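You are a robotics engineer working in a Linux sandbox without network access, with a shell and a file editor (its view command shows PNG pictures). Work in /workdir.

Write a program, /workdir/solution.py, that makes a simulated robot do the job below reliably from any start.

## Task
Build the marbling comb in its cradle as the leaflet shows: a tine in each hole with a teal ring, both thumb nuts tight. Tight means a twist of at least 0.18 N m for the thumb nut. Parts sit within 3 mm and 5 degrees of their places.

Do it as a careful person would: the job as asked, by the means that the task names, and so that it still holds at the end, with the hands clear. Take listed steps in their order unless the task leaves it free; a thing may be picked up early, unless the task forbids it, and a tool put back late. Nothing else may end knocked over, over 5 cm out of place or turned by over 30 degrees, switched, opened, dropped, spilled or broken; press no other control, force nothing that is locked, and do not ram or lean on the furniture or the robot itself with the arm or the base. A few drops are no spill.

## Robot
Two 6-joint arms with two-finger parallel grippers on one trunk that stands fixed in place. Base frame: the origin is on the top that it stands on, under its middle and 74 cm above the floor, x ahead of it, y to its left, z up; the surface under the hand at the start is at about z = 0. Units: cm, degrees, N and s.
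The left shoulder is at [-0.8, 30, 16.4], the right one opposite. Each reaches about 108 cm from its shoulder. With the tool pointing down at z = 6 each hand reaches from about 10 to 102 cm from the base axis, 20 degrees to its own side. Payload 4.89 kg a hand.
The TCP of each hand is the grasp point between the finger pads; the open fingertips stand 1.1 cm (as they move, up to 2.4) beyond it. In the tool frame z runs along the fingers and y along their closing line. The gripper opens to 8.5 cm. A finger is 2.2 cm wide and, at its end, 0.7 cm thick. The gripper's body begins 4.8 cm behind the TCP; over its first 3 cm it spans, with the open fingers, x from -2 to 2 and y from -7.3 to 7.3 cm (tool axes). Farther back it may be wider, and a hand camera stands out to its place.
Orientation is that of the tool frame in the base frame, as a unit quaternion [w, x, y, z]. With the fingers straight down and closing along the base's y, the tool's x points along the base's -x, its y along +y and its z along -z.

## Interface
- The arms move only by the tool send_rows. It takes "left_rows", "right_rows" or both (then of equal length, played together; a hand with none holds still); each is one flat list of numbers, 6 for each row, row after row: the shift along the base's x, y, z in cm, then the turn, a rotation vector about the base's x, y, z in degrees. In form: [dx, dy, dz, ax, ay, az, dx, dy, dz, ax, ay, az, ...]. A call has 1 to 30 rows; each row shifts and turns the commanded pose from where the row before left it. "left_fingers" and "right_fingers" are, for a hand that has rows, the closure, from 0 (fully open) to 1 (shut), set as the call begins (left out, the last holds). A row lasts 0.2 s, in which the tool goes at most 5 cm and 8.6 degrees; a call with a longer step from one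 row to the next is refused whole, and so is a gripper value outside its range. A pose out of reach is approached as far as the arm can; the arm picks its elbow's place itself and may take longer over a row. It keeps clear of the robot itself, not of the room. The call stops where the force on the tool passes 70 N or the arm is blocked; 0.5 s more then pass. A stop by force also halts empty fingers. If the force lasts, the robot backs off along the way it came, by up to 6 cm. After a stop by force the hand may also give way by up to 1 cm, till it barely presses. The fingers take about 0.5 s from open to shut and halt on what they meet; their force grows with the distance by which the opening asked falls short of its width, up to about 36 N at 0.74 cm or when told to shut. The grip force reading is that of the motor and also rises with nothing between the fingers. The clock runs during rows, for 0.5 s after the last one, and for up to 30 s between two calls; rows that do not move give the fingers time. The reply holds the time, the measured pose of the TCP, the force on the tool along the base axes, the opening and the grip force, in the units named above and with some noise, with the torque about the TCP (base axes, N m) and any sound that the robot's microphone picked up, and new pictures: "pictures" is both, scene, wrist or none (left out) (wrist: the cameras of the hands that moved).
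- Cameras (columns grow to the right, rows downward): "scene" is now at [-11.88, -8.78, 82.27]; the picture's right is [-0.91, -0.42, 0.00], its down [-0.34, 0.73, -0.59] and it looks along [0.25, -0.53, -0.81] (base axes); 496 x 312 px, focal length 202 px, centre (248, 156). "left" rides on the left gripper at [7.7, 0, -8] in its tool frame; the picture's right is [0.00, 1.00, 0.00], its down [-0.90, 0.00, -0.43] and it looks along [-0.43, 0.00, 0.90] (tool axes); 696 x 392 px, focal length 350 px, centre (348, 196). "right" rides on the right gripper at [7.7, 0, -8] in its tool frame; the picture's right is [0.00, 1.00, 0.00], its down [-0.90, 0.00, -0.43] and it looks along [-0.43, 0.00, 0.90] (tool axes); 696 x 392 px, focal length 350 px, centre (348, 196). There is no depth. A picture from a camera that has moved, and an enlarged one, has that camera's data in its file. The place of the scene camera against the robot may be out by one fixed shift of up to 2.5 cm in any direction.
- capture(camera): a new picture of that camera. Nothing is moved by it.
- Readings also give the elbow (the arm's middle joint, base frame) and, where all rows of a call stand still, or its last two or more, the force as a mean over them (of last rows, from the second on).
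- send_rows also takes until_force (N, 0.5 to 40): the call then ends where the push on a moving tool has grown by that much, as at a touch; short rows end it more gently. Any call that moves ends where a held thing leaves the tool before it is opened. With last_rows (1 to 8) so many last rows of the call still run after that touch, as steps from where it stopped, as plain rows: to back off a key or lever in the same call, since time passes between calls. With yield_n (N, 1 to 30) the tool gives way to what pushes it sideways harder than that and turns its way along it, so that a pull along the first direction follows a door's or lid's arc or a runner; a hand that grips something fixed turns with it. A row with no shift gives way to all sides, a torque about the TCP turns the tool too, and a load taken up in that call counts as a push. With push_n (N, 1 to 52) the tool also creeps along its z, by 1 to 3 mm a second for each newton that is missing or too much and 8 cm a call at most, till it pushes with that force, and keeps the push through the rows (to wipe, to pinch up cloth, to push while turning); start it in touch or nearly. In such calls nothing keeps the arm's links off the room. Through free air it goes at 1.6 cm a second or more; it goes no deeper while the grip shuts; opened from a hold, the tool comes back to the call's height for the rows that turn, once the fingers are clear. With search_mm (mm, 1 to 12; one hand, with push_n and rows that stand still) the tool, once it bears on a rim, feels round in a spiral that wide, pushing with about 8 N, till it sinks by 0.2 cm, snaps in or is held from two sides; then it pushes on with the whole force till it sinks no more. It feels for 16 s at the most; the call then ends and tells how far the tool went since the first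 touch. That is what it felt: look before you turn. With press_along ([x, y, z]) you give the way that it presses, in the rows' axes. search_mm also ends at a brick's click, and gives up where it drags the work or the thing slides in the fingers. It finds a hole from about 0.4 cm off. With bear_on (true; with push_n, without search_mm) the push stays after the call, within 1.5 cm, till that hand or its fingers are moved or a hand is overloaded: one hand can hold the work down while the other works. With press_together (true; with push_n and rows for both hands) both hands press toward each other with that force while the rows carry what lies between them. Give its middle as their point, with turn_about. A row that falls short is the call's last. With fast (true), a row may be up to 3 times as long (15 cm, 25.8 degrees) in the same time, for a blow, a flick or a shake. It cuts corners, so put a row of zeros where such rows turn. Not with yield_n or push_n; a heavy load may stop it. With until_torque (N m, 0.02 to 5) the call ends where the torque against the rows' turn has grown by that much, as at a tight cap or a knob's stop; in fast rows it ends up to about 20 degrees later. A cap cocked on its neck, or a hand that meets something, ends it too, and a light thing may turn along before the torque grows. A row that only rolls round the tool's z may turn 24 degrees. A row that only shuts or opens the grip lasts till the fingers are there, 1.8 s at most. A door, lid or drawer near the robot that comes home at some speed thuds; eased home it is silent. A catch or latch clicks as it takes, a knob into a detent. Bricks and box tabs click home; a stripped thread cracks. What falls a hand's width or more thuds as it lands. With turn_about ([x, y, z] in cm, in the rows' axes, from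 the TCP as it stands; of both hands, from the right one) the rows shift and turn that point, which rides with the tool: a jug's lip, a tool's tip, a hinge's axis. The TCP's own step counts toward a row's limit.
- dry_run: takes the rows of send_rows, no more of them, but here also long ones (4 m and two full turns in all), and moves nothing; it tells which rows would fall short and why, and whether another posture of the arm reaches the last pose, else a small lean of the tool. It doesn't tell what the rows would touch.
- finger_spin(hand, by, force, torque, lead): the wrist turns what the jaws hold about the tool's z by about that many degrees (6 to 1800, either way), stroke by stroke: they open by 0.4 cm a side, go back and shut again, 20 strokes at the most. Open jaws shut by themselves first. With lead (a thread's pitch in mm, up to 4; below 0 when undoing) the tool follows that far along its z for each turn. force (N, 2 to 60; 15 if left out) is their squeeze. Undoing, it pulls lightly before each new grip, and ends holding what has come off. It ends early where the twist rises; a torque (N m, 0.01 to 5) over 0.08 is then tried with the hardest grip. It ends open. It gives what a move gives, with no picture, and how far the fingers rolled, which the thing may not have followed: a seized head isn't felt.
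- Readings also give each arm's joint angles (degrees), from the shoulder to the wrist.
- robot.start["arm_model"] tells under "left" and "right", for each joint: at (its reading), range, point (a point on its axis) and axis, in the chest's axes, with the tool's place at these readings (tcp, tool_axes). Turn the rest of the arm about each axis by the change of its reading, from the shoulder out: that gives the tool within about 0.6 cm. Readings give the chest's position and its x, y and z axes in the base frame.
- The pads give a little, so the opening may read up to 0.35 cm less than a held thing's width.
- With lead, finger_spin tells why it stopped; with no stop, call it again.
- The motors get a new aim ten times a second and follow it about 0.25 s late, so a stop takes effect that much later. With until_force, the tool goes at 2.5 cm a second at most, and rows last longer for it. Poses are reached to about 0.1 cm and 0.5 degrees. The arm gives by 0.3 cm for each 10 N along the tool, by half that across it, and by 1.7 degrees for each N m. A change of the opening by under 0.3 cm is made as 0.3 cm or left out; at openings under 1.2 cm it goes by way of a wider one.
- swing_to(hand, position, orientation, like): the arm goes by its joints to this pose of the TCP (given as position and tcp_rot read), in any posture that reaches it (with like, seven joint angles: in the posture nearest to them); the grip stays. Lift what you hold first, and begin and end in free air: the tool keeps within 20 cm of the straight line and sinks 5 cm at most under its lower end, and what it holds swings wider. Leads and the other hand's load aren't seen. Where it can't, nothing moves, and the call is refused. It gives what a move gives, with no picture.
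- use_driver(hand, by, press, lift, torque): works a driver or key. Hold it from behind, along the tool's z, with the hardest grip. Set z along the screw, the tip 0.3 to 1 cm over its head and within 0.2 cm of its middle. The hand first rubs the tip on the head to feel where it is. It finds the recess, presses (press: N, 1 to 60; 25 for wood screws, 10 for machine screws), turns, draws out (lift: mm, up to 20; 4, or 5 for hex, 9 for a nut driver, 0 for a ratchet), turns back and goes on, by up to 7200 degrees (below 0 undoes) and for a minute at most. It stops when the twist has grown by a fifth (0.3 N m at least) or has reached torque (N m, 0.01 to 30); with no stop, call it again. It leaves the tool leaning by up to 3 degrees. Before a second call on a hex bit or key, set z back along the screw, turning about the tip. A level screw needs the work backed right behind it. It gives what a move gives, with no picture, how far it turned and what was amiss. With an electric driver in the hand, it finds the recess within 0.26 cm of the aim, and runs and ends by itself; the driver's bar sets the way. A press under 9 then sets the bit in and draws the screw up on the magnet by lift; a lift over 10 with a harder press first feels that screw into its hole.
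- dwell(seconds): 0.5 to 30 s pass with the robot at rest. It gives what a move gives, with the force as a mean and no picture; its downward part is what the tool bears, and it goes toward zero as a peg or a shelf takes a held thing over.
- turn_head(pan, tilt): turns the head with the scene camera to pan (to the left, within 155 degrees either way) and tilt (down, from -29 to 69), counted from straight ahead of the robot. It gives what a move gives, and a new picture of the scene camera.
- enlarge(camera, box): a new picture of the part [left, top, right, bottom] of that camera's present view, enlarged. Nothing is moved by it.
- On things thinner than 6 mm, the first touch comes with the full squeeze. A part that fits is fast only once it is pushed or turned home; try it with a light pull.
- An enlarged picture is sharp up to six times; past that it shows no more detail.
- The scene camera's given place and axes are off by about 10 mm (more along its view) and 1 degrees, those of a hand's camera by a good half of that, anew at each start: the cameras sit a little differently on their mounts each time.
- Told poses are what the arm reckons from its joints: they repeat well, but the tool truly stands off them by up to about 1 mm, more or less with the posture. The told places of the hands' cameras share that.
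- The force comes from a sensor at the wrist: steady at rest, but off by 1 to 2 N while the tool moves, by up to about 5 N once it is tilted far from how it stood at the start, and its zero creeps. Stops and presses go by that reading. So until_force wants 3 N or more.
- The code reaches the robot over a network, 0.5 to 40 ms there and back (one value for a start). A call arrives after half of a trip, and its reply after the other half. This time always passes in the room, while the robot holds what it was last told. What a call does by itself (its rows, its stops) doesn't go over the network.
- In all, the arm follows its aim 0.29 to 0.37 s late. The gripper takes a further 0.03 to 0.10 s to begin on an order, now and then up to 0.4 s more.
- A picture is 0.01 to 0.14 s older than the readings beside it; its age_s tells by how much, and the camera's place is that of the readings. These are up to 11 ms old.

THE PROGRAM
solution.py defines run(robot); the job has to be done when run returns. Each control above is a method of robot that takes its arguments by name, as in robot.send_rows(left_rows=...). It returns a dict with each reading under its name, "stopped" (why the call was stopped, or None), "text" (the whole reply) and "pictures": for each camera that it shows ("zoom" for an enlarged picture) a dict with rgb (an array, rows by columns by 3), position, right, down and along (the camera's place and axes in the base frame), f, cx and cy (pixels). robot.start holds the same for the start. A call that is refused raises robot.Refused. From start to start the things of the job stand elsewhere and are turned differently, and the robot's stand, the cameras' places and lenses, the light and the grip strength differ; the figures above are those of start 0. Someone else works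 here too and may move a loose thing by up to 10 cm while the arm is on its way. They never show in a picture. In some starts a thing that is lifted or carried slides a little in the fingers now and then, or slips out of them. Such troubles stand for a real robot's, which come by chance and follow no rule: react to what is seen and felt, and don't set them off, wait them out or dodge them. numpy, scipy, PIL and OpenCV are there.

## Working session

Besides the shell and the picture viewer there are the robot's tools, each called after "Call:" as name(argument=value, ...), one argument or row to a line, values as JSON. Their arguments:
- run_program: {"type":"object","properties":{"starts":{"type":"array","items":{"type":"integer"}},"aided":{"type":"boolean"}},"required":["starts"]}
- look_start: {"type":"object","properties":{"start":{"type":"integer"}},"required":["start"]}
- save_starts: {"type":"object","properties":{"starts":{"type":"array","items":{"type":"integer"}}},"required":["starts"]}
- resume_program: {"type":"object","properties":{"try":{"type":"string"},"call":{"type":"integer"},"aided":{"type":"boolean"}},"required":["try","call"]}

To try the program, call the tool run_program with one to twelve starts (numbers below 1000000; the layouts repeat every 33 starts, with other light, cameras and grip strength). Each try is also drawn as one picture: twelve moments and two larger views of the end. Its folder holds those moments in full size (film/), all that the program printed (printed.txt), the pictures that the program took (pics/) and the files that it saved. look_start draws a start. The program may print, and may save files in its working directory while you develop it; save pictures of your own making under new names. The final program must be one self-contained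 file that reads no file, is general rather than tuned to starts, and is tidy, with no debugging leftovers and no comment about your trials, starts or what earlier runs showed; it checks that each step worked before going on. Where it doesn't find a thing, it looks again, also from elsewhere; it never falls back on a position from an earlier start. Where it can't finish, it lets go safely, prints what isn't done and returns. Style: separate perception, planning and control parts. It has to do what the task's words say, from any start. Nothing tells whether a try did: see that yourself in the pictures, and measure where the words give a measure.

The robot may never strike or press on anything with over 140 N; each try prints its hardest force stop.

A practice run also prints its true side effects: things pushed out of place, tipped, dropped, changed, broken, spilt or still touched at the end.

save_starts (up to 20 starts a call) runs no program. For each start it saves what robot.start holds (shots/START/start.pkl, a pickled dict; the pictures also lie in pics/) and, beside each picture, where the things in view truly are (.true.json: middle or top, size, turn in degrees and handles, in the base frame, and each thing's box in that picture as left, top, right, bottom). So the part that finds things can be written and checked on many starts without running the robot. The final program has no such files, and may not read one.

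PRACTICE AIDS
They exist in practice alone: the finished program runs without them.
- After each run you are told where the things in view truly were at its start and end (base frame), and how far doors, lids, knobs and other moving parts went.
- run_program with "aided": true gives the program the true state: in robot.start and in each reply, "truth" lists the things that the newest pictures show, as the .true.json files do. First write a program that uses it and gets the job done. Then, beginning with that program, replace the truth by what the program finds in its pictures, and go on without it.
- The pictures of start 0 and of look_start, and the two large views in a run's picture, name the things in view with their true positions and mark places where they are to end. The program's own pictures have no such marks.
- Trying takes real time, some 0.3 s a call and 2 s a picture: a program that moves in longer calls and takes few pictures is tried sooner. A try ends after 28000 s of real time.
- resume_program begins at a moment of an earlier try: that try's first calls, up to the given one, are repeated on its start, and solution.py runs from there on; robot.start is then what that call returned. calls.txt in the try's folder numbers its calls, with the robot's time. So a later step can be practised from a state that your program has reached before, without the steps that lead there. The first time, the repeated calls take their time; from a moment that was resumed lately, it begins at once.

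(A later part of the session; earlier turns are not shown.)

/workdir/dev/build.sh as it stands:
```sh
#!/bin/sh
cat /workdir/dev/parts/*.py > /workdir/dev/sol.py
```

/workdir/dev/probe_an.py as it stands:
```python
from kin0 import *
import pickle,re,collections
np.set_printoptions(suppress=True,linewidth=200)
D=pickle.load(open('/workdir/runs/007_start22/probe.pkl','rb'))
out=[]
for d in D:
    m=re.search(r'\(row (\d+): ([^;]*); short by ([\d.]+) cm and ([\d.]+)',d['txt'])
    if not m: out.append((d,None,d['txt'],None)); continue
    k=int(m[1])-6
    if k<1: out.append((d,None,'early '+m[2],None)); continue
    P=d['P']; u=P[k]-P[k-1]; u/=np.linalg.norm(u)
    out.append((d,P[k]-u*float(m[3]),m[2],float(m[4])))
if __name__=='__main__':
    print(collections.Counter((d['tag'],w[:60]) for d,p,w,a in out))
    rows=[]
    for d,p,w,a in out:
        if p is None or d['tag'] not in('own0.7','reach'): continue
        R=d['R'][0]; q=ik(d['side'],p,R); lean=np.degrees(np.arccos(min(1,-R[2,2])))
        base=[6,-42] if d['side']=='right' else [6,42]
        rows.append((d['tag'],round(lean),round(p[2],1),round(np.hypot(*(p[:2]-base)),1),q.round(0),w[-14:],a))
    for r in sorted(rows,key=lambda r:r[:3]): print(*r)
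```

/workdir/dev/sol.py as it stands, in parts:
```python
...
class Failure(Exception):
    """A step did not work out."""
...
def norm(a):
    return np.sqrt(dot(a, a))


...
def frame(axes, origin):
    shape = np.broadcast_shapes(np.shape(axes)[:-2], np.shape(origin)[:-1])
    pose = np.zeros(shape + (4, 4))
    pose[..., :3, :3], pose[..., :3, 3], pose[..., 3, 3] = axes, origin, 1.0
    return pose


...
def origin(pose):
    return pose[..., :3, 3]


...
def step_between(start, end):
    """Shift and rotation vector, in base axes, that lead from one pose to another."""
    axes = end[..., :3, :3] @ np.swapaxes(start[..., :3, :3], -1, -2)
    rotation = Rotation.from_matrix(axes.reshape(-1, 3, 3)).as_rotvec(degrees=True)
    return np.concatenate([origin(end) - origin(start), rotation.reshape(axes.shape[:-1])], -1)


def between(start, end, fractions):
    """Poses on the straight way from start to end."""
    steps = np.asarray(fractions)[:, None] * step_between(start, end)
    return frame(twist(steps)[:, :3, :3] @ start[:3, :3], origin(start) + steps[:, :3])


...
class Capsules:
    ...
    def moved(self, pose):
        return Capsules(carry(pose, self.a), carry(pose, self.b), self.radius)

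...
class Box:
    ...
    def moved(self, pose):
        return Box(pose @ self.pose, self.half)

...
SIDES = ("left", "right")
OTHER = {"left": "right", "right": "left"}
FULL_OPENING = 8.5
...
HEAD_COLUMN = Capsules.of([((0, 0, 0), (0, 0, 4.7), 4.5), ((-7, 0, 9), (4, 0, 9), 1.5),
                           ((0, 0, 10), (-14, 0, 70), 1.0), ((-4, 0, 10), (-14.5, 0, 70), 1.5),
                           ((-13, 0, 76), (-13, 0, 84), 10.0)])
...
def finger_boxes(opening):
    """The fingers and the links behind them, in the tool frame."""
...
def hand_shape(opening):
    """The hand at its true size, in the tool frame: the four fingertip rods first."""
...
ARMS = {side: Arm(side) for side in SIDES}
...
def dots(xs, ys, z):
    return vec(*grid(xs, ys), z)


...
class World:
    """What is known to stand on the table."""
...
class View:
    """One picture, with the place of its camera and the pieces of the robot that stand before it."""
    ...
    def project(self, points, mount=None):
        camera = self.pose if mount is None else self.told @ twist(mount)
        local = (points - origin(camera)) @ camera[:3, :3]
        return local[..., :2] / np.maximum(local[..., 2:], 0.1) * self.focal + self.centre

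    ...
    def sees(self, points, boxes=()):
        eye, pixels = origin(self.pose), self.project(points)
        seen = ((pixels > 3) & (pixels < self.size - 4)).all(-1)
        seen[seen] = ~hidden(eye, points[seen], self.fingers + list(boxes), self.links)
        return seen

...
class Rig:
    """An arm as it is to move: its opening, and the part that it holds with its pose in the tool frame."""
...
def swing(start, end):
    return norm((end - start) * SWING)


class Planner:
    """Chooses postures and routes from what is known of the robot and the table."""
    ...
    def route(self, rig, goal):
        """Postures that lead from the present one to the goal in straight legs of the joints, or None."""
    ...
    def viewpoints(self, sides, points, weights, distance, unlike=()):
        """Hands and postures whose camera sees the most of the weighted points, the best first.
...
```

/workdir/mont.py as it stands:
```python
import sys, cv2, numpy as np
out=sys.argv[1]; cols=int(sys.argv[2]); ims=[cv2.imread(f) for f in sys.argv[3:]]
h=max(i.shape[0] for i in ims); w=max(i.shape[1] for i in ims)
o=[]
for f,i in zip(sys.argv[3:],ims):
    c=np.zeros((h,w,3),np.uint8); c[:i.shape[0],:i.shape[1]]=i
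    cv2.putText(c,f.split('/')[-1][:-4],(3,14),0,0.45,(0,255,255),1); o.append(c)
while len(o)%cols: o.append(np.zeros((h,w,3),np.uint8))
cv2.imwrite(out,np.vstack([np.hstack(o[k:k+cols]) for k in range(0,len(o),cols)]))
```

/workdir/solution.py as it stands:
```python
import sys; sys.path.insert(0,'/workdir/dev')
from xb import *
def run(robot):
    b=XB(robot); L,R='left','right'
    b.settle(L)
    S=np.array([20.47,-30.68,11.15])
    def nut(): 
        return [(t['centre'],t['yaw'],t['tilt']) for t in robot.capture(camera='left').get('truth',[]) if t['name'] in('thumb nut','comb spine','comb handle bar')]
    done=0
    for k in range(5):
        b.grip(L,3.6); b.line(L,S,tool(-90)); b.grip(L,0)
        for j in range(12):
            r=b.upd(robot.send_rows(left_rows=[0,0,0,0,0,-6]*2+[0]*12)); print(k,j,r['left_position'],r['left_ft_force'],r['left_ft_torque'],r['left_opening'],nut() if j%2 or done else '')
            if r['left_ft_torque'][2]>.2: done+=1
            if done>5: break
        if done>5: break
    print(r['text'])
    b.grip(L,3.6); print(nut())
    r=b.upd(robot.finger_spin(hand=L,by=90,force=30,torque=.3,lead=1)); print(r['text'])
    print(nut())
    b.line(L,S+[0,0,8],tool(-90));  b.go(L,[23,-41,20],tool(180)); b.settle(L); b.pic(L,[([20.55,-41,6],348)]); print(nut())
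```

```bash
cd /workdir; grep -E "down|grip|fine|jgo" runs/008_start22/printed.txt | cut -c1-150 | tail -22; cat dev/capfit2.py | head -80; ls runs/007_start22 runs/004_start22
```

```text
jgo right [ 35.9 -31.7 146.4 114.6  90.   35.9] -> [ 35.5 -31.9 146.4 114.5  89.6  35.2] 18.9
fine           t=  21.0 p=[17.02, -17.49, 4.81] F=[0.1, -0.1, -0.6] T=[0.01, 0.02, 0.0] op=2.18 g=21.6 
down           t=  24.3 p=[17.04, -17.49, 4.01] F=[-0.5, -0.2, 0.3] T=[0.01, -0.16, -0.01] op=2.18 g=22.1 stopped in row 14 (right hand): the force on
left_grip_force: 0.0
right_grip_force: 22.1
grip           t=  25.5 p=[17.04, -17.49, 4.01] F=[0.1, -0.1, 0.0] T=[0.0, 0.02, -0.01] op=5.03 g=0.0 
jgo right [ 26.6 -30.  118.5  88.6  90.   -3.4] -> [ 26.6 -29.8 118.4  88.4  89.9  -2.9] 28.3
jgo right [ 40 -40 110  70  90   0] -> [ 40.6 -40.  110.1  70.3  90.5   0.5] 29.8
jgo right [150 -40 110  70  90   0] -> [149.6 -40.1 110.   69.7  89.7  -0.4] 33.3
jgo right [150 -15 100  85  90   0] -> [150.  -14.6  99.7  84.8  90.1   0. ] 35.0
jgo left [ 47.8  12.2  83.3  95.5  90.  -11.2] -> [ 47.8  12.1  83.3  95.7  90.  -11. ] 37.3
jgo left [ 60.2  46.2  55.1 101.2  90.    1.2] -> [ 60.3  46.5  54.5 100.5  90.2   1.1] 39.3
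grip           t=  40.4 p=[33.68, -33.32, 13.94] F=[0.1, 0.6, 0.3] T=[-0.07, -0.01, 0.01] op=6.03 g=0.1 
fine           t=  45.5 p=[33.66, -33.3, 2.47] F=[0.3, 0.1, 0.3] T=[0.0, 0.05, 0.01] op=6.03 g=0.0 
grip           t=  47.2 p=[33.65, -33.31, 2.48] F=[0.2, 0.0, 0.1] T=[-0.1, -0.07, 0.01] op=4.0 g=21.5 
jgo left [ 70.9  54.4  44.4  98.7  90.  -19.1] -> [ 71.   54.4  44.4  98.8  90.  -18.9] 49.8
fine           t=  54.4 p=[20.51, -41.07, 8.95] F=[0.5, 0.4, -0.8] T=[-0.06, 0.07, 0.0] op=4.0 g=21.5 
down           t=  59.3 p=[20.48, -41.02, 7.58] F=[-0.1, 0.7, 0.5] T=[0.17, 0.01, 0.05] op=4.0 g=21.7 stopped in row 21 (left hand): the force on the 
grip           t=  60.5 p=[20.54, -41.11, 7.61] F=[0.0, 0.1, 0.4] T=[-0.01, -0.02, 0.01] op=6.03 g=0.1 
jgo left [ 68.6  36.9  62.2  99.1  90.  -21.4] -> [ 68.6  36.8  62.4  99.2  90.1 -21.3] 63.0
jgo left [  69.3   54.5   31.    85.5   90.  -110.7] -> [  69.3   54.8   30.1   84.6   90.  -110.9] 67.0
jgo left [ 48.2  11.2  99.5 110.7  90.  -78.8] -> [ 48.3  11.1  99.9 111.2  90.2 -78.7] 70.6
from capfit import *
from scipy.optimize import least_squares
rec=[]
for d,p,w,a in out:
    if p is None or 'joint' in w: continue
    g='own' if d['tag'].startswith('own') else ('other' if 'other' in w else 'head')
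    rec.append((g,d['side'],ik(d['side'],p,d['R'][0]),2.5 if d['tag'] not in('own0','other0') else 8.5,d['other'],p,d['tag']))
X0=dict(colr=6,coltop=2,shr=6,sh0=3.8,sh1=15.8,upr=5,elr=5.5,el1=14.7,fo=3.8,w1r=4,w10=-1.3,w2r=4,w3r=4,bodyr=4,bodyz=-9,linkr=2,linky=4.5,linkz=-6,linko=.1,fr=1.2,fz=1,fy=.4,camx=8.2,camz=-9.5,camr=2.5,camy=0.5,
  px0=4,px1=-14.5,pr=2.5,pxb=-4,bfr=7.5,bfz=3,footr=5,footz=5,margin=2)
K=list(X0)
def vcaps(side,Q,op,x):
    p,R=fk(side,Q); m=np.array([1,SG[side],1]); q=np.radians(Q); h=q[:,0]; z=0*h
    u=np.stack([np.cos(h),np.sin(h),z],1); l=np.stack([-np.sin(h),np.cos(h),z],1); d=lambda a:np.sin(a)[:,None]*u+np.cos(a)[:,None]*UP
    B=BASE+0*u; E=B+L1*d(q[:,1]); W=E+L2*d(q[:,1]+q[:,2]); f=d(q[:,1]+q[:,2]-q[:,3]+np.pi/2); W2=W+LAT*l
    c={'col':(B-16*UP,B+x['coltop']*UP,x['colr']),'sh':(B+x['sh0']*l,B+x['sh1']*l,x['shr']),'up':(B+13.8*l,E+13.8*l,x['upr']),'el':(E+2.7*l,E+x['el1']*l,x['elr']),'fo':(E+.7*l,W+.7*l,x['fo']),
       'w1':(W+x['w10']*l,W+12.7*l,x['w1r']),'w2':(W2-f,W2+11*f,x['w2r'])}
    c={k:(a*m,b*m,r) for k,(a,b,r) in c.items()}
    def T(a,b,c): return p+R[...,0]*np.reshape(a,(-1,1))+R[...,1]*np.reshape(b,(-1,1))+R[...,2]*np.reshape(c,(-1,1))
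    ly=x['linky']+op*x['linko']; fz=x['fz']-1.3*(op/8.5)**2
    c.update(w3=(T(0,0,-26),T(0,0,-16),x['w3r']),body=(T(0,0,-14),T(0,0,x['bodyz']),x['bodyr']),link=(T(0,-ly,x['linkz']),T(0,ly,x['linkz']),x['linkr']),
       f1=(T(0,op/2+1,-4),T(0,op/2+x['fy'],fz),x['fr']),f2=(T(0,-op/2-1,-4),T(0,-op/2-x['fy'],fz),x['fr']),cam=(T(x['camx'],-x['camy'],x['camz']),T(x['camx'],x['camy'],x['camz']),x['camr']))
    return c
G={g:[r for r in rec if r[0]==g] for g in('own','other','head')}
def clear(x,g):
    r=G[g]; c=vcaps(r[0][1],np.array([t[2] for t in r]),np.array([t[3] for t in r]),x)
    if g=='own': o={k:c[k] for k in('col','sh','up')}; o['bfoot']=(np.array([6,-42,0.]),np.array([6,-42,x['bfz']]),x['bfr']); mine=[k for k in c if k not in('col','sh','up','el','fo')]
    elif g=='other': o=vcaps('right',np.array([t[4] for t in r]),np.full(len(r),2.5),x); mine=list(c)
    else: o={'pole':(np.array([x['px0'],0,10]),np.array([x['px1'],0,70]),x['pr']),'pole2':(np.array([x['pxb'],0,10]),np.array([x['px1'],0,70]),x['pr']),'bfoot':(np.array([6,-42,0.]),np.array([6,-42,x['bfz']]),x['bfr']),'foot':(np.zeros(3),np.array([0,0,x['footz']]),x['footr'])}; mine=list(c)
    names=[(k,j) for k in mine for j in o]
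    return names,np.array([segd(c[k][0],c[k][1],o[j][0],o[j][1])-c[k][2]-o[j][2]-x['margin'] for k,j in names])
v0=np.array([X0[k] for k in K],float); w=np.array([0.1 if k.startswith('px') else .6 for k in K])
def res(v):
    x=dict(zip(K,v)); return np.r_[np.concatenate([clear(x,g)[1].min(0) for g in G]),(v-v0)*w]
best=None
for px in ((4,-14.5),(0,-10)):
    v=v0.copy(); v[K.index('px0')],v[K.index('px1')]=px
    r=least_squares(res,v,loss='soft_l1',f_scale=.4); print(r.cost)
    if best is None or r.cost<best.cost: best=r
x=dict(zip(K,best.x)); print({k:round(float(v),2) for k,v in x.items()})
for g in G:
    names,C=clear(x,g); a=C.argmin(0)
    for i in np.unique(a): print(g,names[i],(a==i).sum(),np.percentile(C.min(0)[a==i],[0,10,50,90,100]).round(1))
    for j in np.where(abs(C.min(0))>1.5)[0]: print('    ',G[g][j][6],G[g][j][2].round(),G[g][j][5].round(1),names[a[j]],C.min(0)[j].round(1))
runs/004_start22:
calls.txt
film
film.png
pics
printed.txt
solution.py

runs/007_start22:
calls.txt
film
film.png
pics
printed.txt
probe.pkl
solution.py
```

```bash
cd /workdir; cat runs/007_start22/solution.py; cat dev/capfit.py | head -40; cd dev; python capfit2.py | tail -50
```

```text
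import sys,time,re,pickle; sys.path.insert(0,'/workdir/dev')
from kin0 import *
def run(robot):
    b=Bot(robot); t=time.time(); rng=np.random.default_rng(0); data=[]
    def probe(side,tag,P,R):
        P=np.array(P); R=np.array(R); q=ik(side,P,R)
        if np.isnan(q[0]).any() or (q[0]<LO).any() or (q[0]>HI).any(): return
        q0=b.q(side); tt=np.linspace(0,1,7)[1:-1,None]; P0,R0=fk(side,q0+(q[0]-q0)*tt)
        rows=b.rows(side,np.r_[P0,P],np.r_[R0,R])
        try: txt=robot.dry_run(**{side+'_rows':rows.ravel().tolist()})['text']
        except robot.Refused as e: txt='REF '+str(e)
        data.append(dict(side=side,tag=tag,P=P,R=R,txt=txt,other=b.q('left' if side=='right' else 'right')))
        if len(data)%25==1: print(tag,txt,time.time()-t)
    b.go('right',[30,-72,30],tool(-50)); b.upd(robot.dwell(seconds=.5))
    for fing in (0,.7):
        b.send('right',[[0]*6],right_fingers=fing)
        for i in range(130):
            z=rng.uniform(3,22); lean=rng.choice([0,0,10,20,30,40]); az=np.radians(-50); u=np.array([np.cos(az),np.sin(az),0])
            roll=rng.uniform(-180,180); ld=-50+(rng.uniform(-50,50) if i%2 else 0)
            if i%3==0: roll=rng.choice([0,180])
            R=tool(ld,-lean)@Rot.from_euler('z',roll,degrees=True).as_matrix()
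            ds=np.linspace(27,9,25)
            probe('right',f'own{fing}',[np.array([6,-42,z])+u*d for d in ds],[R]*25)
    b.go('right',[30,-72,35],tool(-50))
    b.jgo('right',[-60,-30,105,75,90,0]); b.jgo('right',[40,-40,110,70,90,0]); b.jgo('right',[150,-40,110,70,90,0]); b.jgo('right',[150,-15,100,85,90,0])
    b.go('left',[35,-15,25],tool(-90)); b.upd(robot.dwell(seconds=.5))
    for fing in (0,.7):
        b.send('left',[[0]*6],left_fingers=fing)
        for i in range(50):
            z=rng.uniform(3,20); az=np.radians(rng.uniform(0,90)); u=np.array([np.cos(az),np.sin(az),0])
            R=tool(-80,rng.choice([0,10,20]))@Rot.from_euler('z',rng.uniform(-170,170),degrees=True).as_matrix()
            probe('left',f'other{fing}',[np.array([6,-42,z])+u*d for d in np.linspace(22,7,25)],[R]*25)
    for i in range(70):
        z=rng.uniform(3,45); az=np.radians(rng.uniform(-70,30)); u=np.array([np.cos(az),np.sin(az),0])
        R=tool(rng.uniform(-180,180))
        probe('left','head',[np.array([-.2*z,0,z])+u*d for d in np.linspace(28,4,25)],[R]*25)
    for i in range(30):
        z=rng.uniform(3,45); y=rng.uniform(-30,-12)
        probe('left','head2',[[x,y,z] for x in np.linspace(24,-6,25)],[tool(rng.uniform(-120,-30))]*25)
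    for i in range(10):
        z=rng.uniform(5,25)
        probe('left','reach',[[22,y,z] for y in np.linspace(-42,-60,25)],[tool(-80,rng.uniform(0,20))]*25)
    pickle.dump(data,open('probe.pkl','wb')); print(time.time()-t)
from probe_an import *
def segd(a,b,c,d):
    u=b-a; v=d-c; w=a-c; dot=lambda x,y:(x*y).sum(-1)
    A,B,C,D_,E=dot(u,u)+1e-9,dot(u,v),dot(v,v)+1e-9,dot(u,w),dot(v,w)
    s=np.clip((B*E-C*D_)/(A*C-B*B+1e-9),0,1); t=np.clip((B*s+E)/C,0,1); s=np.clip((B*t-D_)/A,0,1)
    return np.linalg.norm(w+s[...,None]*u-t[...,None]*v,axis=-1)
def caps(side,q,op=8.5):
    p,R=fk(side,q); m=np.array([1,SG[side],1]); q=np.radians(q); h=q[0]
    u=np.array([np.cos(h),np.sin(h),0]); l=np.array([-np.sin(h),np.cos(h),0]); d=lambda a:np.sin(a)*u+np.cos(a)*UP
    B=BASE; E=B+L1*d(q[1]); W=E+L2*d(q[1]+q[2]); f=d(q[1]+q[2]-q[3]+np.pi/2); W2=W+LAT*l
    c={'col':(B-16*UP,B+2*UP,6),'sh':(B+3.8*l,B+15.8*l,6),'up':(B+13.8*l,E+13.8*l,5),'el':(E+2.7*l,E+14.7*l,5.5),'fo':(E+.7*l,W+.7*l,3.8),
       'w1':(W-1.3*l,W+12.7*l,4),'w2':(W2-f,W2+11*f,4)}
    c={k:(a*m,b*m,r) for k,(a,b,r) in c.items()}
    T=lambda *v:p+R@v
    c.update(w3=(T(0,0,-26),T(0,0,-16),4),body=(T(0,0,-14),T(0,0,-9),4),link=(T(0,-4.5-op/10,-6),T(0,4.5+op/10,-6),2),
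       f1=(T(0,op/2+1,-4),T(0,op/2+.4,1),1.2),f2=(T(0,-op/2-1,-4),T(0,-op/2-.4,1),1.2),cam=(T(8.2,0,-9.5),T(8.2,0,-9.5),2.5))
    return c
HEAD={'pole':(np.array([-1.5,0,10]),np.array([-14.5,0,70]),2.5),'foot':(np.array([0,0,0.]),np.array([0,0,7.]),5),'brk':(np.array([-7,0,9.]),np.array([6,0,9.]),3)}
if __name__=='__main__':
  for grp in ('own','other','head'):
    tab=[]
    for d,p,w,a in out:
        if p is None or 'joint' in w: continue
        g='own' if d['tag'].startswith('own') else ('other' if 'other' in w else 'head')
        if g!=grp: continue
        op=2.5 if d['tag'] not in('own0','other0') else 8.5
        q=ik(d['side'],p,d['R'][0]); c=caps(d['side'],q,op)
        if g=='own': o={k:c[k] for k in('col','sh','up')}; mine=[k for k in c if k not in('col','sh','up','el','fo')]
        elif g=='other': o=caps('right',d['other']); mine=list(c)
        else: o=HEAD; mine=list(c)
        cl={(k,j):segd(c[k][0],c[k][1],o[j][0],o[j][1])-c[k][2]-o[j][2] for k in mine for j in o}
        k=min(cl,key=cl.get); tab.append((k,cl[k],op,cl))
    for k in sorted({t[0] for t in tab}):
        v=np.sort([t[1] for t in tab if t[0]==k]); print(grp,k,len(v),np.percentile(v,[0,10,50,90,100]).round(1))
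40.74688388022749
40.77487343201726
{'colr': 6.25, 'coltop': 1.53, 'shr': 7.29, 'sh0': 3.69, 'sh1': 15.87, 'upr': 5.0, 'elr': 6.85, 'el1': 15.97, 'fo': 3.41, 'w1r': 5.41, 'w10': -1.3, 'w2r': 3.89, 'w3r': 4.24, 'bodyr': 4.33, 'bodyz': -9.85, 'linkr': 1.11, 'linky': 4.08, 'linkz': -6.19, 'linko': 0.24, 'fr': 0.62, 'fz': 0.58, 'fy': -0.18, 'camx': 7.92, 'camz': -10.68, 'camr': 1.03, 'camy': 0.0, 'px0': -0.06, 'px1': -14.2, 'pr': 0.41, 'pxb': -3.94, 'bfr': 9.51, 'bfz': 3.85, 'footr': 3.98, 'footz': 4.69, 'margin': 2.14}
own ('w1', 'col') 13 [0.2 0.2 0.3 0.4 0.5]
own ('body', 'sh') 7 [-0.1 -0.1  0.2  0.7  0.8]
own ('link', 'sh') 76 [-1.6 -0.4 -0.   0.6  0.8]
own ('f1', 'sh') 64 [-1.5 -0.8 -0.1  0.7  1. ]
own ('f1', 'bfoot') 11 [-0.7 -0.5  0.3  0.8  0.8]
own ('f2', 'sh') 42 [-1.4 -1.   0.1  0.7  0.8]
own ('f2', 'bfoot') 6 [-0.4 -0.4 -0.2  0.4  0.9]
own ('cam', 'sh') 24 [-2.  -0.9 -0.   0.3  0.4]
     own0 [-86. -35. 156. 104. 101. -25.] [ 15.5 -53.3   5.6] ('cam', 'sh') -2.0
     own0 [-66. -37. 153.  98. 114. -56.] [ 14.2 -51.7   8.9] ('link', 'sh') -1.6
     own0.7 [-85. -43. 139.  70. 107. -31.] [ 13.2 -50.6  18.5] ('f1', 'sh') -1.5
other ('w2', 'fo') 4 [-1.  -0.8  0.2  0.8  0.8]
other ('w3', 'fo') 5 [-1.5 -1.2  0.3  0.6  0.7]
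other ('body', 'col') 16 [-1.  -0.6 -0.   0.6  1.3]
other ('body', 'fo') 1 [-1.6 -1.6 -1.6 -1.6 -1.6]
other ('link', 'col') 31 [-1.1 -0.6 -0.1  0.2  0.7]
other ('f1', 'col') 7 [-0.5 -0.3 -0.1  0.5  0.8]
other ('f2', 'col') 15 [-0.3 -0.2 -0.   0.3  0.5]
other ('cam', 'col') 13 [-0.8 -0.7 -0.1  0.6  0.6]
     head2 [ 86.  35.  28.  63.  90. -19.] [ -2.6 -28.4  44.6] ('body', 'fo') -1.6
head ('el', 'pole') 10 [-0.1 -0.  -0.   0.1  0.2]
head ('w1', 'pole') 16 [-1.4 -1.2 -0.3  0.2  0.4]
head ('body', 'pole') 18 [-1.7 -1.1 -0.   0.7  0.9]
head ('link', 'pole') 20 [-0.2 -0.1  0.1  0.3  0.6]
head ('link', 'bfoot') 7 [-1.1 -0.8 -0.2  0.7  0.9]
head ('link', 'foot') 3 [-0.3 -0.3  0.1  0.3  0.4]
head ('f1', 'bfoot') 4 [-0.5 -0.2  0.4  0.6  0.7]
head ('f1', 'foot') 4 [-0.2 -0.1  0.1  0.3  0.4]
head ('f2', 'bfoot') 6 [-1.2 -1.2 -0.9  0.3  0.5]
head ('f2', 'foot') 2 [-1.  -0.9 -0.6 -0.2 -0.2]
head ('cam', 'pole') 7 [-0.3 -0.1  0.2  0.5  0.5]
     head [ 82.  -7. 111. 103.  90.  28.] [-1.1 -2.1 25.3] ('body', 'pole') -1.7
```

```bash
cd /workdir/dev; df -h /workdir | tail -1; cat > parts/60_control.py <<'EOF'
# =============================================================================
# Control
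# =============================================================================

ROW_SHIFT, ROW_TURN, CALL_ROWS = 4.6, 8.0, 30


class Body:
    """The robot: its latest readings, its cameras, and the moves that it is given."""

    def __init__(self, robot):
        self.robot, self.state = robot, dict(robot.start)
        self.mounts = {side: np.zeros(6) for side in SIDES}  # how far each camera sits off its told place

    def call(self, control, **arguments):
        try:
            reply = getattr(self.robot, control)(**arguments)
        except self.robot.Refused as refusal:
            raise Failure(f"{control} was refused: {refusal}") from refusal
        self.state.update(reply)
        return reply

    # ---- readings ----

    def pose(self, side):
        axes = Rotation.from_quat(np.roll(self.state[side + "_tcp_rot"], -1)).as_matrix()
        return frame(axes, self.state[side + "_position"])

    def joints(self, side):
        return np.delete(np.array(self.state[side + "_joint angles"], float), 2)

    def opening(self, side):
        return self.state[side + "_opening"]

    def holds(self, side, kind):
        return abs(self.opening(side) - kind.hold.width + 0.05) < 0.35 and self.state[side + "_grip_force"] > 6

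    def wrench(self, side):
        """Force on the tool, and torque about the TCP."""
        return np.array(self.state[side + "_ft_force"], float), np.array(self.state[side + "_ft_torque"], float)

    # ---- cameras ----

    def view(self, side, picture, whole=None):
        arm, other = ARMS[side], OTHER[side]
        links = (HEAD_COLUMN + arm.links(self.joints(side), arm.TRUE_RADII)[arm.ROOT]
                 + ARMS[other].links(self.joints(other), arm.TRUE_RADII)
                 + hand_shape(self.opening(other)).moved(self.pose(other)))
        fingers = [box.moved(self.pose(side)) for box in finger_boxes(self.opening(side))]
        return View(picture, self.mounts[side], fingers, links, whole)

    def look(self, side):
        return self.view(side, self.call("capture", camera=side)["pictures"][side])

    def magnify(self, side, whole, points):
        """An enlarged picture of the part of the whole view that holds the points."""
        pixels = np.clip(whole.project(points), 0, whole.size)
        size = whole.size * np.clip((np.ptp(pixels, axis=0) / whole.size).max() + 0.03, 0.25, 1)
        corner = np.clip((pixels.min(0) + pixels.max(0) - size) / 2, 0, whole.size - size)
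        box = [int(value) for value in (*corner, *(corner + size))]
        return self.view(side, self.call("enlarge", camera=side, box=box)["pictures"]["zoom"], whole)

    # ---- moves ----

    def rows(self, side, poses):
        return step_between(np.concatenate([[self.pose(side)], poses[:-1]]), poses)

    def follow(self, side, poses, opening=None, **options):
        """Takes the tool through the poses, one for each row; tells whether it was stopped."""
        rows = self.rows(side, np.asarray(poses))
        if opening is not None:
            options[side + "_fingers"] = float(np.clip(1 - opening / FULL_OPENING, 0, 1))
        for first in range(0, len(rows), CALL_ROWS):
            options[side + "_rows"] = rows[first:first + CALL_ROWS].ravel().tolist()
            if self.call("send_rows", **options)["stopped"]:
                return True
        return False

    def set_fingers(self, side, opening):
        self.follow(side, [self.pose(side)], opening)

    def glide(self, side, goal, pace=1.0, **options):
        """A straight move at that share of the top speed; tells whether it was stopped."""
        start = self.pose(side)
        return self.follow(side, between(start, goal, eased(effort(step_between(start, goal)) / pace)), **options)

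    def settle(self, side, goal):
        """Takes out what is left between the tool and the goal."""
        for _ in range(3):
            left = step_between(self.pose(side), goal)
            if norm(left[:3]) < 0.04 and norm(left[3:]) < 0.25:
                return
            self.glide(side, goal, 0.5)
        if norm(left[:3]) > 0.5 or norm(left[3:]) > 2:
            raise Failure(f"the {side} hand falls short of its aim")

    def route_poses(self, side, route):
        arm, poses = ARMS[side], []
        for start, end in zip([self.joints(side)] + route, route):
            fine = np.linspace(start, end, 100)
            along = arm.pose(fine)
            spent = np.concatenate([[0], np.cumsum(effort(step_between(along[:-1], along[1:])) + 1e-6)])
            shares = np.interp(eased(spent[-1]) * spent[-1], spent, np.linspace(0, 1, len(fine)))
            poses.append(arm.pose(start + shares[:, None] * (end - start)))
        return np.concatenate(poses)

    def travel(self, side, route, opening=None):
        poses = self.route_poses(side, route)
        if self.follow(side, np.concatenate([poses, poses[-1:]]), opening):
            raise Failure(f"the {side} arm was stopped on its way")
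        if swing(self.joints(side), route[-1]) > 8:
            raise Failure(f"the {side} arm did not arrive")

    def can_follow(self, side, route, then=()):
        """Asks the robot whether it could go along the route, and from there straight through further poses."""
        poses = self.route_poses(side, route)
        picks = np.linspace(len(poses) - 1, 0, min(len(poses), CALL_ROWS - len(then)))[::-1]
        poses = np.array([*poses[np.round(picks).astype(int)], *then])
        try:
            return "every row is in reach" in self.call("dry_run", **{side + "_rows": self.rows(side, poses).ravel().tolist()})["text"]
        except Failure:
            return False


def effort(steps):
    """How many rows each step takes at the top speed."""
    return np.maximum(norm(steps[..., :3]) / ROW_SHIFT, norm(steps[..., 3:]) / ROW_TURN)


def eased(rows):
    """How far along a move of that many full rows each row ends, if it starts and stops gently."""
    for count in range(1, int(rows) + 6):
        order = np.arange(count)
        sizes = np.minimum(1, np.minimum(0.5 * (order + 1), 0.3 * (count - order)))
        if sizes.sum() >= rows:
            break
    return np.cumsum(sizes) / sizes.sum()


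EOF
sh build.sh; cat > rec.py <<'EOF'
import pickle
class Rec:
    """wraps the robot, keeps the readings of each picture"""
    def __init__(s,robot): s._r=robot; s.start=robot.start; s.Refused=robot.Refused; s.log=[]; s.state={k:v for k,v in robot.start.items() if k not in('pictures','arm_model')}; s.first=dict(s.state)
    def __getattr__(s,name):
        f=getattr(s._r,name)
        def g(**k):
            r=f(**k); s.state.update({a:b for a,b in r.items() if a!='pictures'})
            if name in('capture','enlarge'): s.log.append((name,k['camera'],dict(s.state)))
            return r
        return g
    def save(s): pickle.dump((s.first,s.log),open('states.pkl','wb'))
EOF
cat > ../solution.py <<'EOF'
import sys,time; sys.path.insert(0,'/workdir/dev')
from sol import *
from rec import Rec
def run(robot):
    robot=Rec(robot); body=Body(robot); world=World(); pl=Planner(body,world); t0=time.time()
    cells=dots(np.arange(4,73,4),np.arange(-100,101,4),0)
    centre=np.mean([origin(body.pose(s)) for s in SIDES],0)*[0,1,0]+[28,0,0]
    w=np.exp(-(norm((cells-centre)/[32,48,1]))**4)
    for arm in ARMS.values(): w[norm(cells-arm.foot)<11]=0
    cells,w=cells[w>.03],w[w>.03]
    def note(v):
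        w[v.sees(cells)&(norm(cells-origin(v.pose))<75)]*=.15
    for s in SIDES: note(body.look(s))
    for k in range(6):
        t=time.time()
        for side,q in pl.viewpoints(SIDES,cells,w,50)[:8]:
            r=pl.route(Rig(side,body.opening(side)),q)
            if r is not None and body.can_follow(side,r): break
            print('skip',side,q.round(),r is None, body.state['text'][:200])
        t1=time.time()-t
        body.travel(side,r); note(body.look(side)); print(side,q.round(),len(r),'left',w.sum().round(1),'plan',round(t1,2),'t',body.state['time'],round(time.time()-t0,1))
    body.call('capture',camera='scene')
    robot.save()
EOF
```

```text
/dev/vda        252G  1.7G   80G   3% /
```

Call:
run_program(
  starts=[0,1,2,3],
  aided=true,
)

```text
start 0: the program ran to its end; ended at 25 s after 22 calls; force stops 0; side effects: none; picture: runs/015_start0/film.png
truly, at the start (base frame, cm): comb spine middle [26.2, -26.3, 2.4], turned 168.0 degrees; comb tine middle [33.4, -75.9, 3.3], turned -83.0 degrees; comb tine middle [33.9, -79.9, 3.3], turned -83.0 degrees; comb handle bar middle [21.6, -65.6, 1.8], turned -2.0 degrees; thumb nut middle [35.7, -46.0, 0.7], turned -63.0 degrees; comb leaflet middle [55.9, -42.9, 13.3], turned -84.0 degrees; tine holder middle [34.0, -79.9, 1.4], turned -81.0 degrees
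truly, at the end (base frame, cm): comb spine middle [26.2, -26.3, 2.4], turned 168.0 degrees; comb tine middle [22.5, -6.5, 3.3], turned -125.0 degrees; comb tine middle [33.4, -75.9, 3.3], turned -83.0 degrees; comb tine middle [33.9, -79.9, 3.3], turned -83.0 degrees; comb tine middle [34.6, -83.9, 3.3], turned -83.0 degrees; comb handle bar middle [21.6, -65.6, 1.8], turned -2.0 degrees; thumb nut middle [35.7, -46.0, 0.7], turned -63.0 degrees; thumb nut middle [14.5, -72.8, 0.7], turned -162.0 degrees; tine holder middle [34.0, -79.9, 1.4], turned -81.0 degrees
left [  45.   34.   45.   72.   83. -136.] 1 left 35.0 plan 0.6 t 6.2 9.1
left [  36.   26.   58.   75.   84. -145.] 1 left 16.3 plan 0.4 t 8.3 12.3
right [-51. -21. 100.  71.  89.   9.] 1 left 6.5 plan 0.47 t 11.4 16.5
right [ 14. -13.  92.  54.  84.  13.] 1 left 3.1 plan 0.4 t 14.8 20.6
left [  27.   28.   50.   82.   96. -123.] 1 left 2.1 plan 0.38 t 17.3 24.4
right [-72.  13.  75.  77.  92. 168.] 1 left 1.1 plan 0.33 t 25.4 32.8

start 1: the program ran to its end; ended at 22 s after 21 calls; force stops 0; side effects: none; picture: runs/015_start1/film.png
truly, at the start (base frame, cm): comb spine middle [22.8, -18.0, 2.4], turned 179.0 degrees; comb tine middle [30.2, -7.5, 3.3], turned -57.0 degrees; comb tine middle [32.3, -10.9, 3.3], turned -57.0 degrees; comb tine middle [25.3, -68.3, 3.3], turned -54.0 degrees; comb tine middle [27.8, -71.4, 3.3], turned -54.0 degrees; comb handle bar middle [35.2, -65.5, 1.8], turned 92.0 degrees; thumb nut middle [15.6, -8.2, 0.7], turned -101.0 degrees; thumb nut middle [31.7, -36.4, 0.7], turned -18.0 degrees; tine holder middle [30.2, -7.5, 1.4], turned -59.0 degrees; walnut bow tie middle [34.0, 9.5, 0.7], turned 8.0 degrees; walnut bow tie middle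 [28.5, 9.5, 0.7], turned 3.0 degrees; tine holder middle [25.3, -68.3, 1.4], turned -52.0 degrees; short frame bar middle [23.0, 19.1, 0.9], turned -3.0 degrees; comb leaflet middle [53.4, -39.0, 13.3], turned -94.0 degrees
truly, at the end (base frame, cm): comb spine middle [22.8, -18.0, 2.4], turned 179.0 degrees; comb tine middle [28.2, -4.1, 3.3], turned -57.0 degrees; comb tine middle [30.2, -7.5, 3.3], turned -57.0 degrees; comb tine middle [32.3, -10.9, 3.3], turned -57.0 degrees; comb tine middle [22.8, -65.1, 3.3], turned -54.0 degrees; comb tine middle [25.3, -68.3, 3.3], turned -54.0 degrees; comb tine middle [27.8, -71.4, 3.3], turned -54.0 degrees; comb handle bar middle [35.2, -65.5, 1.8], turned 92.0 degrees; thumb nut middle [15.6, -8.2, 0.7], turned -101.0 degrees; thumb nut middle [31.7, -36.4, 0.7], turned -18.0 degrees; walnut bow tie middle [34.0, 9.5, 0.7], turned 8.0 degrees; tine holder middle [25.3, -68.3, 1.4], turned -52.0 degrees; short frame bar middle [23.0, 19.1, 0.9], turned -3.0 degrees; walnut bow tie middle [28.5, 9.5, 0.7], turned 3.0 degrees; short frame bar middle [23.0, 27.1, 0.9], turned 3.0 degrees; frame leaflet middle [51.9, 45.0, 13.3], turned -90.0 degrees
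right [-24. -13. 101.  78.  94. 156.] 1 left 33.0 plan 0.48 t 6.1 10.8
right [ -9. -10.  99.  81.  97. 141.] 1 left 15.0 plan 0.65 t 8.4 14.3
left [   5.  -18.  106.   83.   80. -115.] 1 left 9.2 plan 0.55 t 12.9 19.8
right [-54.   7.  82.  79.  94. 156.] 1 left 3.4 plan 0.47 t 16.2 23.6
right [-32.  -0.  92. 114.  77. 151.] 1 left 2.4 plan 0.6 t 19.1 27.6
right [-50.  -6.  96.  89. 100. 101.] 1 left 1.5 plan 0.5 t 21.8 31.1

start 2: the program ran to its end; ended at 22 s after 21 calls; force stops 0; side effects: none; picture: runs/015_start2/film.png
truly, at the start (base frame, cm): comb spine middle [27.7, -20.9, 2.4], turned -19.0 degrees; comb tine middle [29.5, -1.1, 3.3], turned -126.0 degrees; comb tine middle [30.4, -71.4, 3.3], turned -76.0 degrees; comb tine middle [31.5, -75.3, 3.3], turned -76.0 degrees; comb tine middle [32.7, -79.1, 3.3], turned -76.0 degrees; comb handle bar middle [17.2, -59.6, 1.8], turned -24.0 degrees; thumb nut middle [49.1, -12.3, 0.7], turned 134.0 degrees; thumb nut middle [35.8, -54.7, 0.7], turned -70.0 degrees; tine holder middle [31.6, -75.3, 1.4], turned -74.0 degrees; tine holder middle [27.0, -4.2, 1.4], turned -128.0 degrees; walnut bow tie middle [34.0, 9.5, 0.7], turned 8.0 degrees; walnut bow tie middle [28.5, 9.5, 0.7], turned 3.0 degrees; walnut bow tie middle [23.0, 9.5, 0.7], turned -6.0 degrees; walnut bow tie middle [17.5, 9.5, 0.7], turned 4.0 degrees; short frame bar middle [23.0, 19.1, 0.9], turned -3.0 degrees
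truly, at the end (base frame, cm): comb spine middle [27.7, -20.9, 2.4], turned -19.0 degrees; comb tine middle [29.5, -1.1, 3.3], turned -126.0 degrees; comb tine middle [27.0, -4.2, 3.3], turned -126.0 degrees; comb tine middle [24.5, -7.3, 3.3], turned -126.0 degrees; comb tine middle [30.4, -71.4, 3.3], turned -76.0 degrees; comb tine middle [31.5, -75.3, 3.3], turned -76.0 degrees; comb tine middle [32.7, -79.1, 3.3], turned -76.0 degrees; comb handle bar middle [17.2, -59.6, 1.8], turned -24.0 degrees; thumb nut middle [49.1, -12.3, 0.7], turned 134.0 degrees; thumb nut middle [35.8, -54.7, 0.7], turned -70.0 degrees; walnut bow tie middle [28.5, 9.5, 0.7], turned 3.0 degrees; walnut bow tie middle [34.0, 9.5, 0.7], turned 8.0 degrees; walnut bow tie middle [23.0, 9.5, 0.7], turned -6.0 degrees; short frame bar middle [23.0, 19.1, 0.9], turned -3.0 degrees; tine holder middle [27.0, -4.2, 1.4], turned -128.0 degrees; walnut bow tie middle [17.5, 9.5, 0.7], turned 4.0 degrees
right [-23. -13. 101.  78.  94. 157.] 2 left 34.2 plan 0.72 t 6.4 13.2
right [ -9. -10.  99.  81.  97. 141.] 1 left 15.3 plan 0.65 t 8.8 17.2
right [ -1.  -3.  89.  93.  86. 150.] 1 left 8.6 plan 0.42 t 10.9 20.2
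right [-42. -12. 100.  81.  97. 138.] 1 left 3.9 plan 0.57 t 14.0 24.8
left [32.  1. 79. 55. 89.  2.] 1 left 2.3 plan 0.46 t 16.5 28.1
right [-72. -42. 109.  61.  95. -42.] 1 left 1.0 plan 0.49 t 21.9 34.3

start 3: the program ran to its end; ended at 24 s after 21 calls; force stops 0; side effects: none; picture: runs/015_start3/film.png
truly, at the start (base frame, cm): comb spine middle [33.5, -31.0, 2.4], turned 91.0 degrees; comb tine middle [22.0, -10.9, 3.3], turned -80.0 degrees; comb tine middle [22.6, -14.9, 3.3], turned -80.0 degrees; comb tine middle [23.1, -18.8, 3.3], turned -80.0 degrees; comb tine middle [25.3, -74.4, 3.3], turned -124.0 degrees; comb handle bar middle [15.0, -60.6, 1.8], turned -37.0 degrees; thumb nut middle [35.8, -2.3, 0.7], turned 101.0 degrees; thumb nut middle [41.5, -79.7, 0.7], turned -145.0 degrees; tine holder middle [23.1, -77.8, 1.4], turned -122.0 degrees; walnut bow tie middle [34.0, 9.5, 0.7], turned 8.0 degrees
truly, at the end (base frame, cm): comb spine middle [33.5, -31.0, 2.4], turned 91.0 degrees; comb tine middle [22.0, -10.9, 3.3], turned -80.0 degrees; comb tine middle [22.6, -14.9, 3.3], turned -80.0 degrees; comb tine middle [23.1, -18.8, 3.3], turned -80.0 degrees; comb tine middle [25.3, -74.4, 3.3], turned -124.0 degrees; comb tine middle [23.1, -77.8, 3.3], turned -124.0 degrees; comb tine middle [21.0, -81.2, 3.3], turned -124.0 degrees; comb handle bar middle [15.0, -60.6, 1.8], turned -37.0 degrees; thumb nut middle [35.8, -2.3, 0.7], turned 101.0 degrees; thumb nut middle [41.5, -79.7, 0.7], turned -145.0 degrees; tine holder middle [23.1, -77.8, 1.4], turned -122.0 degrees; comb leaflet middle [53.6, -53.4, 13.3], turned -90.0 degrees; walnut bow tie middle [34.0, 9.5, 0.7], turned 8.0 degrees
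right [-21. -23.  98.  52.  99. -19.] 1 left 44.1 plan 0.59 t 4.0 6.9
right [-14.  -7.  96.  78.  93. 166.] 1 left 17.2 plan 0.42 t 10.1 13.6
left [  33.   30.   52.   77.   81. -117.] 1 left 9.3 plan 0.53 t 15.3 19.7
right [-37. -25. 111.  88. 100.  83.] 1 left 3.2 plan 0.45 t 18.4 23.3
right [-28. -22. 103.  85.  84. 123.] 1 left 1.8 plan 0.66 t 21.0 27.1
right [-62. -13. 105.  97.  99.  58.] 1 left 1.1 plan 0.48 t 23.9 30.7
```

```bash
cd /workdir; stat -c '%y %n' runs/015_start*/states.pkl; python mont.py pics/m.png 4 $(ls runs/015_start0/pics/*.png | grep -v 000_ | head -8) $(ls runs/015_start1/pics/*.png | grep -v 000_| head -8); python -c "
import cv2;i=cv2.imread('pics/m.png');cv2.imwrite('pics/m.png',cv2.resize(i,None,fx=.75,fy=.75,interpolation=cv2.INTER_AREA))"
```

```text
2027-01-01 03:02:01.128820395 +0000 runs/015_start0/states.pkl
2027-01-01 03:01:59.201381533 +0000 runs/015_start1/states.pkl
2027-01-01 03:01:50.124846154 +0000 runs/015_start2/states.pkl
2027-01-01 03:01:58.123468635 +0000 runs/015_start3/states.pkl
```

View /workdir/pics/m.png

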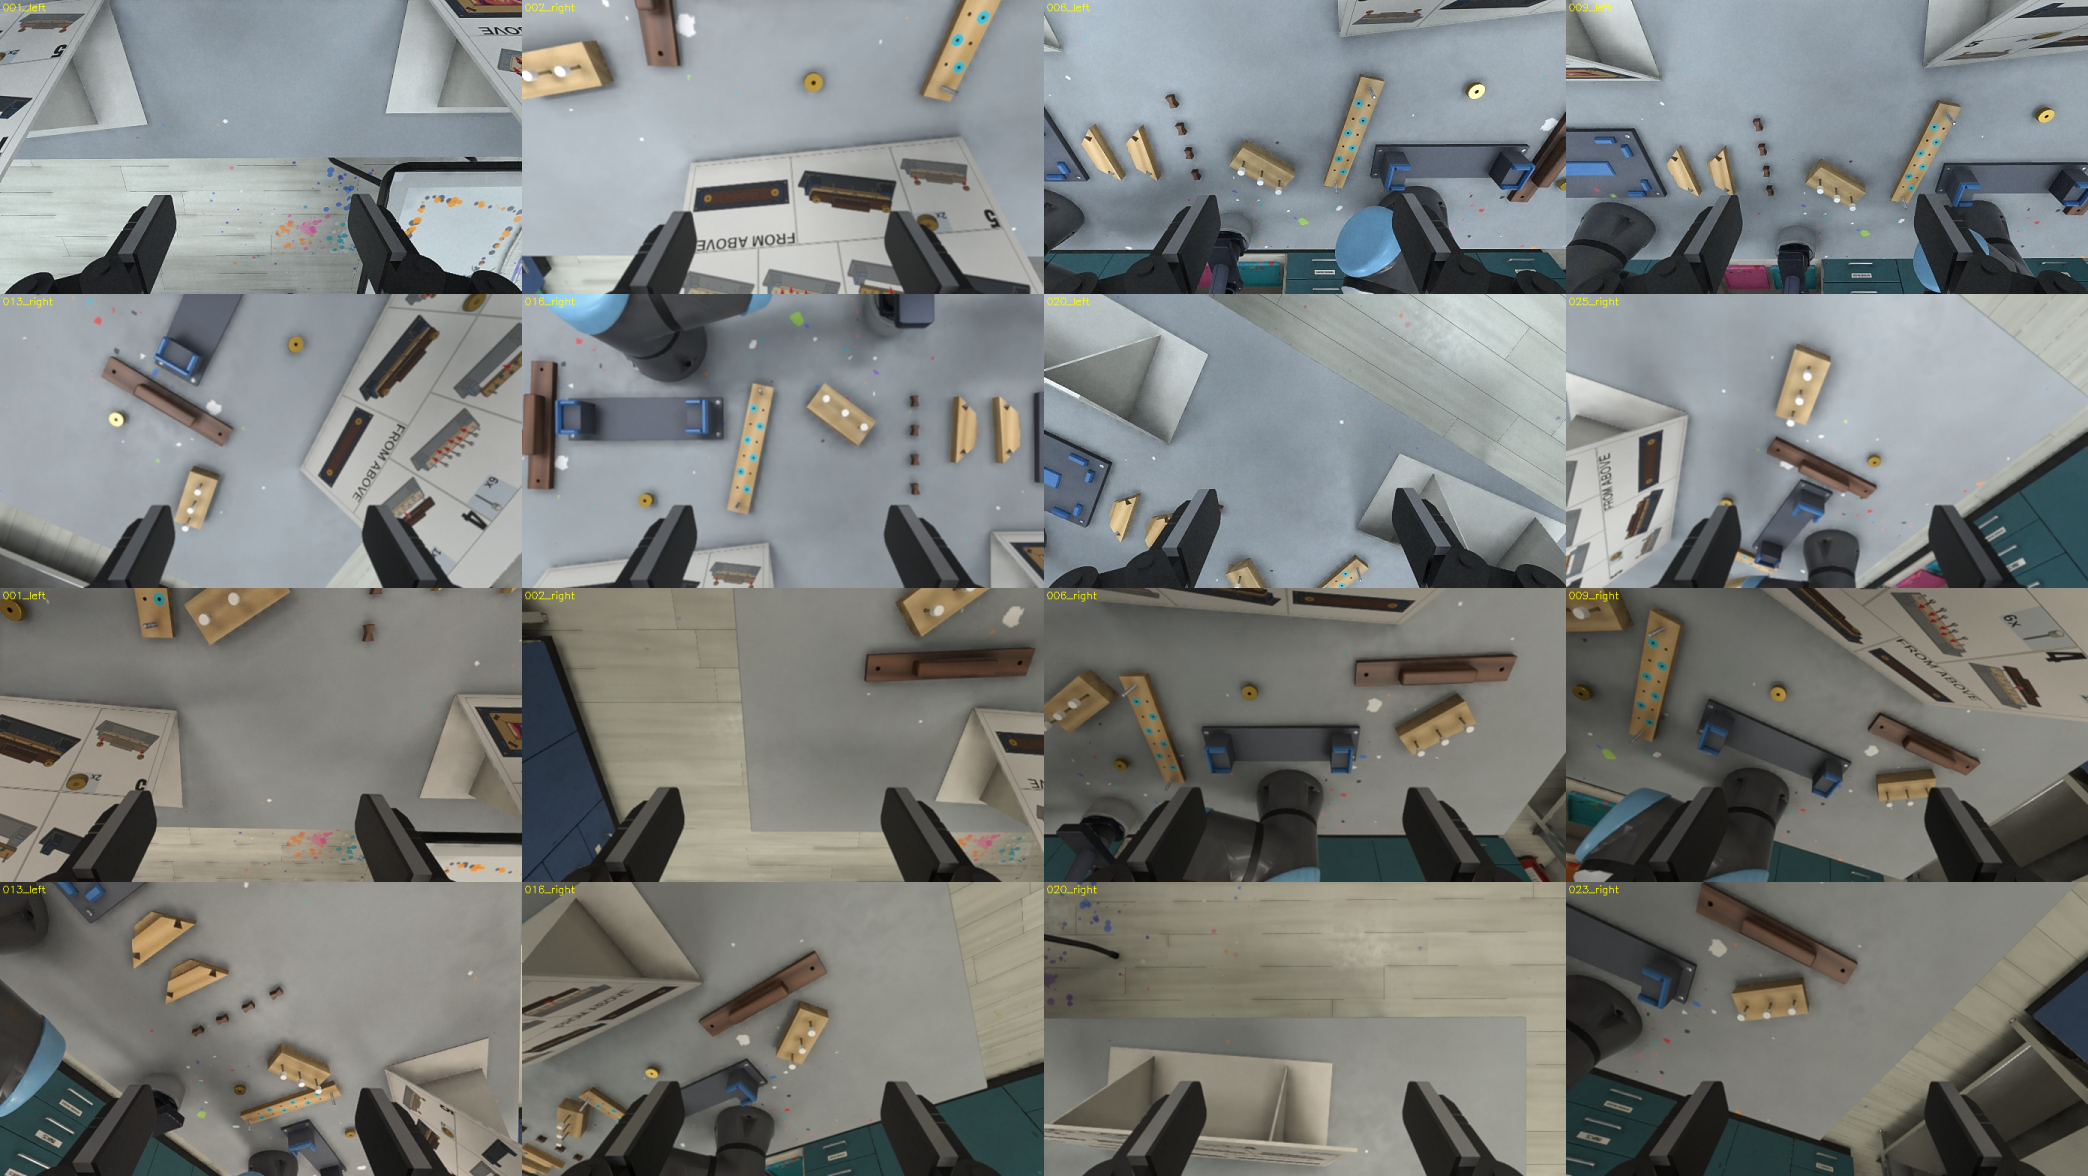

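```bash
cd /workdir; sed -i "s/; print(side,q.round(),len(r).*$//" solution.py; grep -n "body.travel" solution.py
```

```text
21:        body.travel(side,r); note(body.look(side))
```

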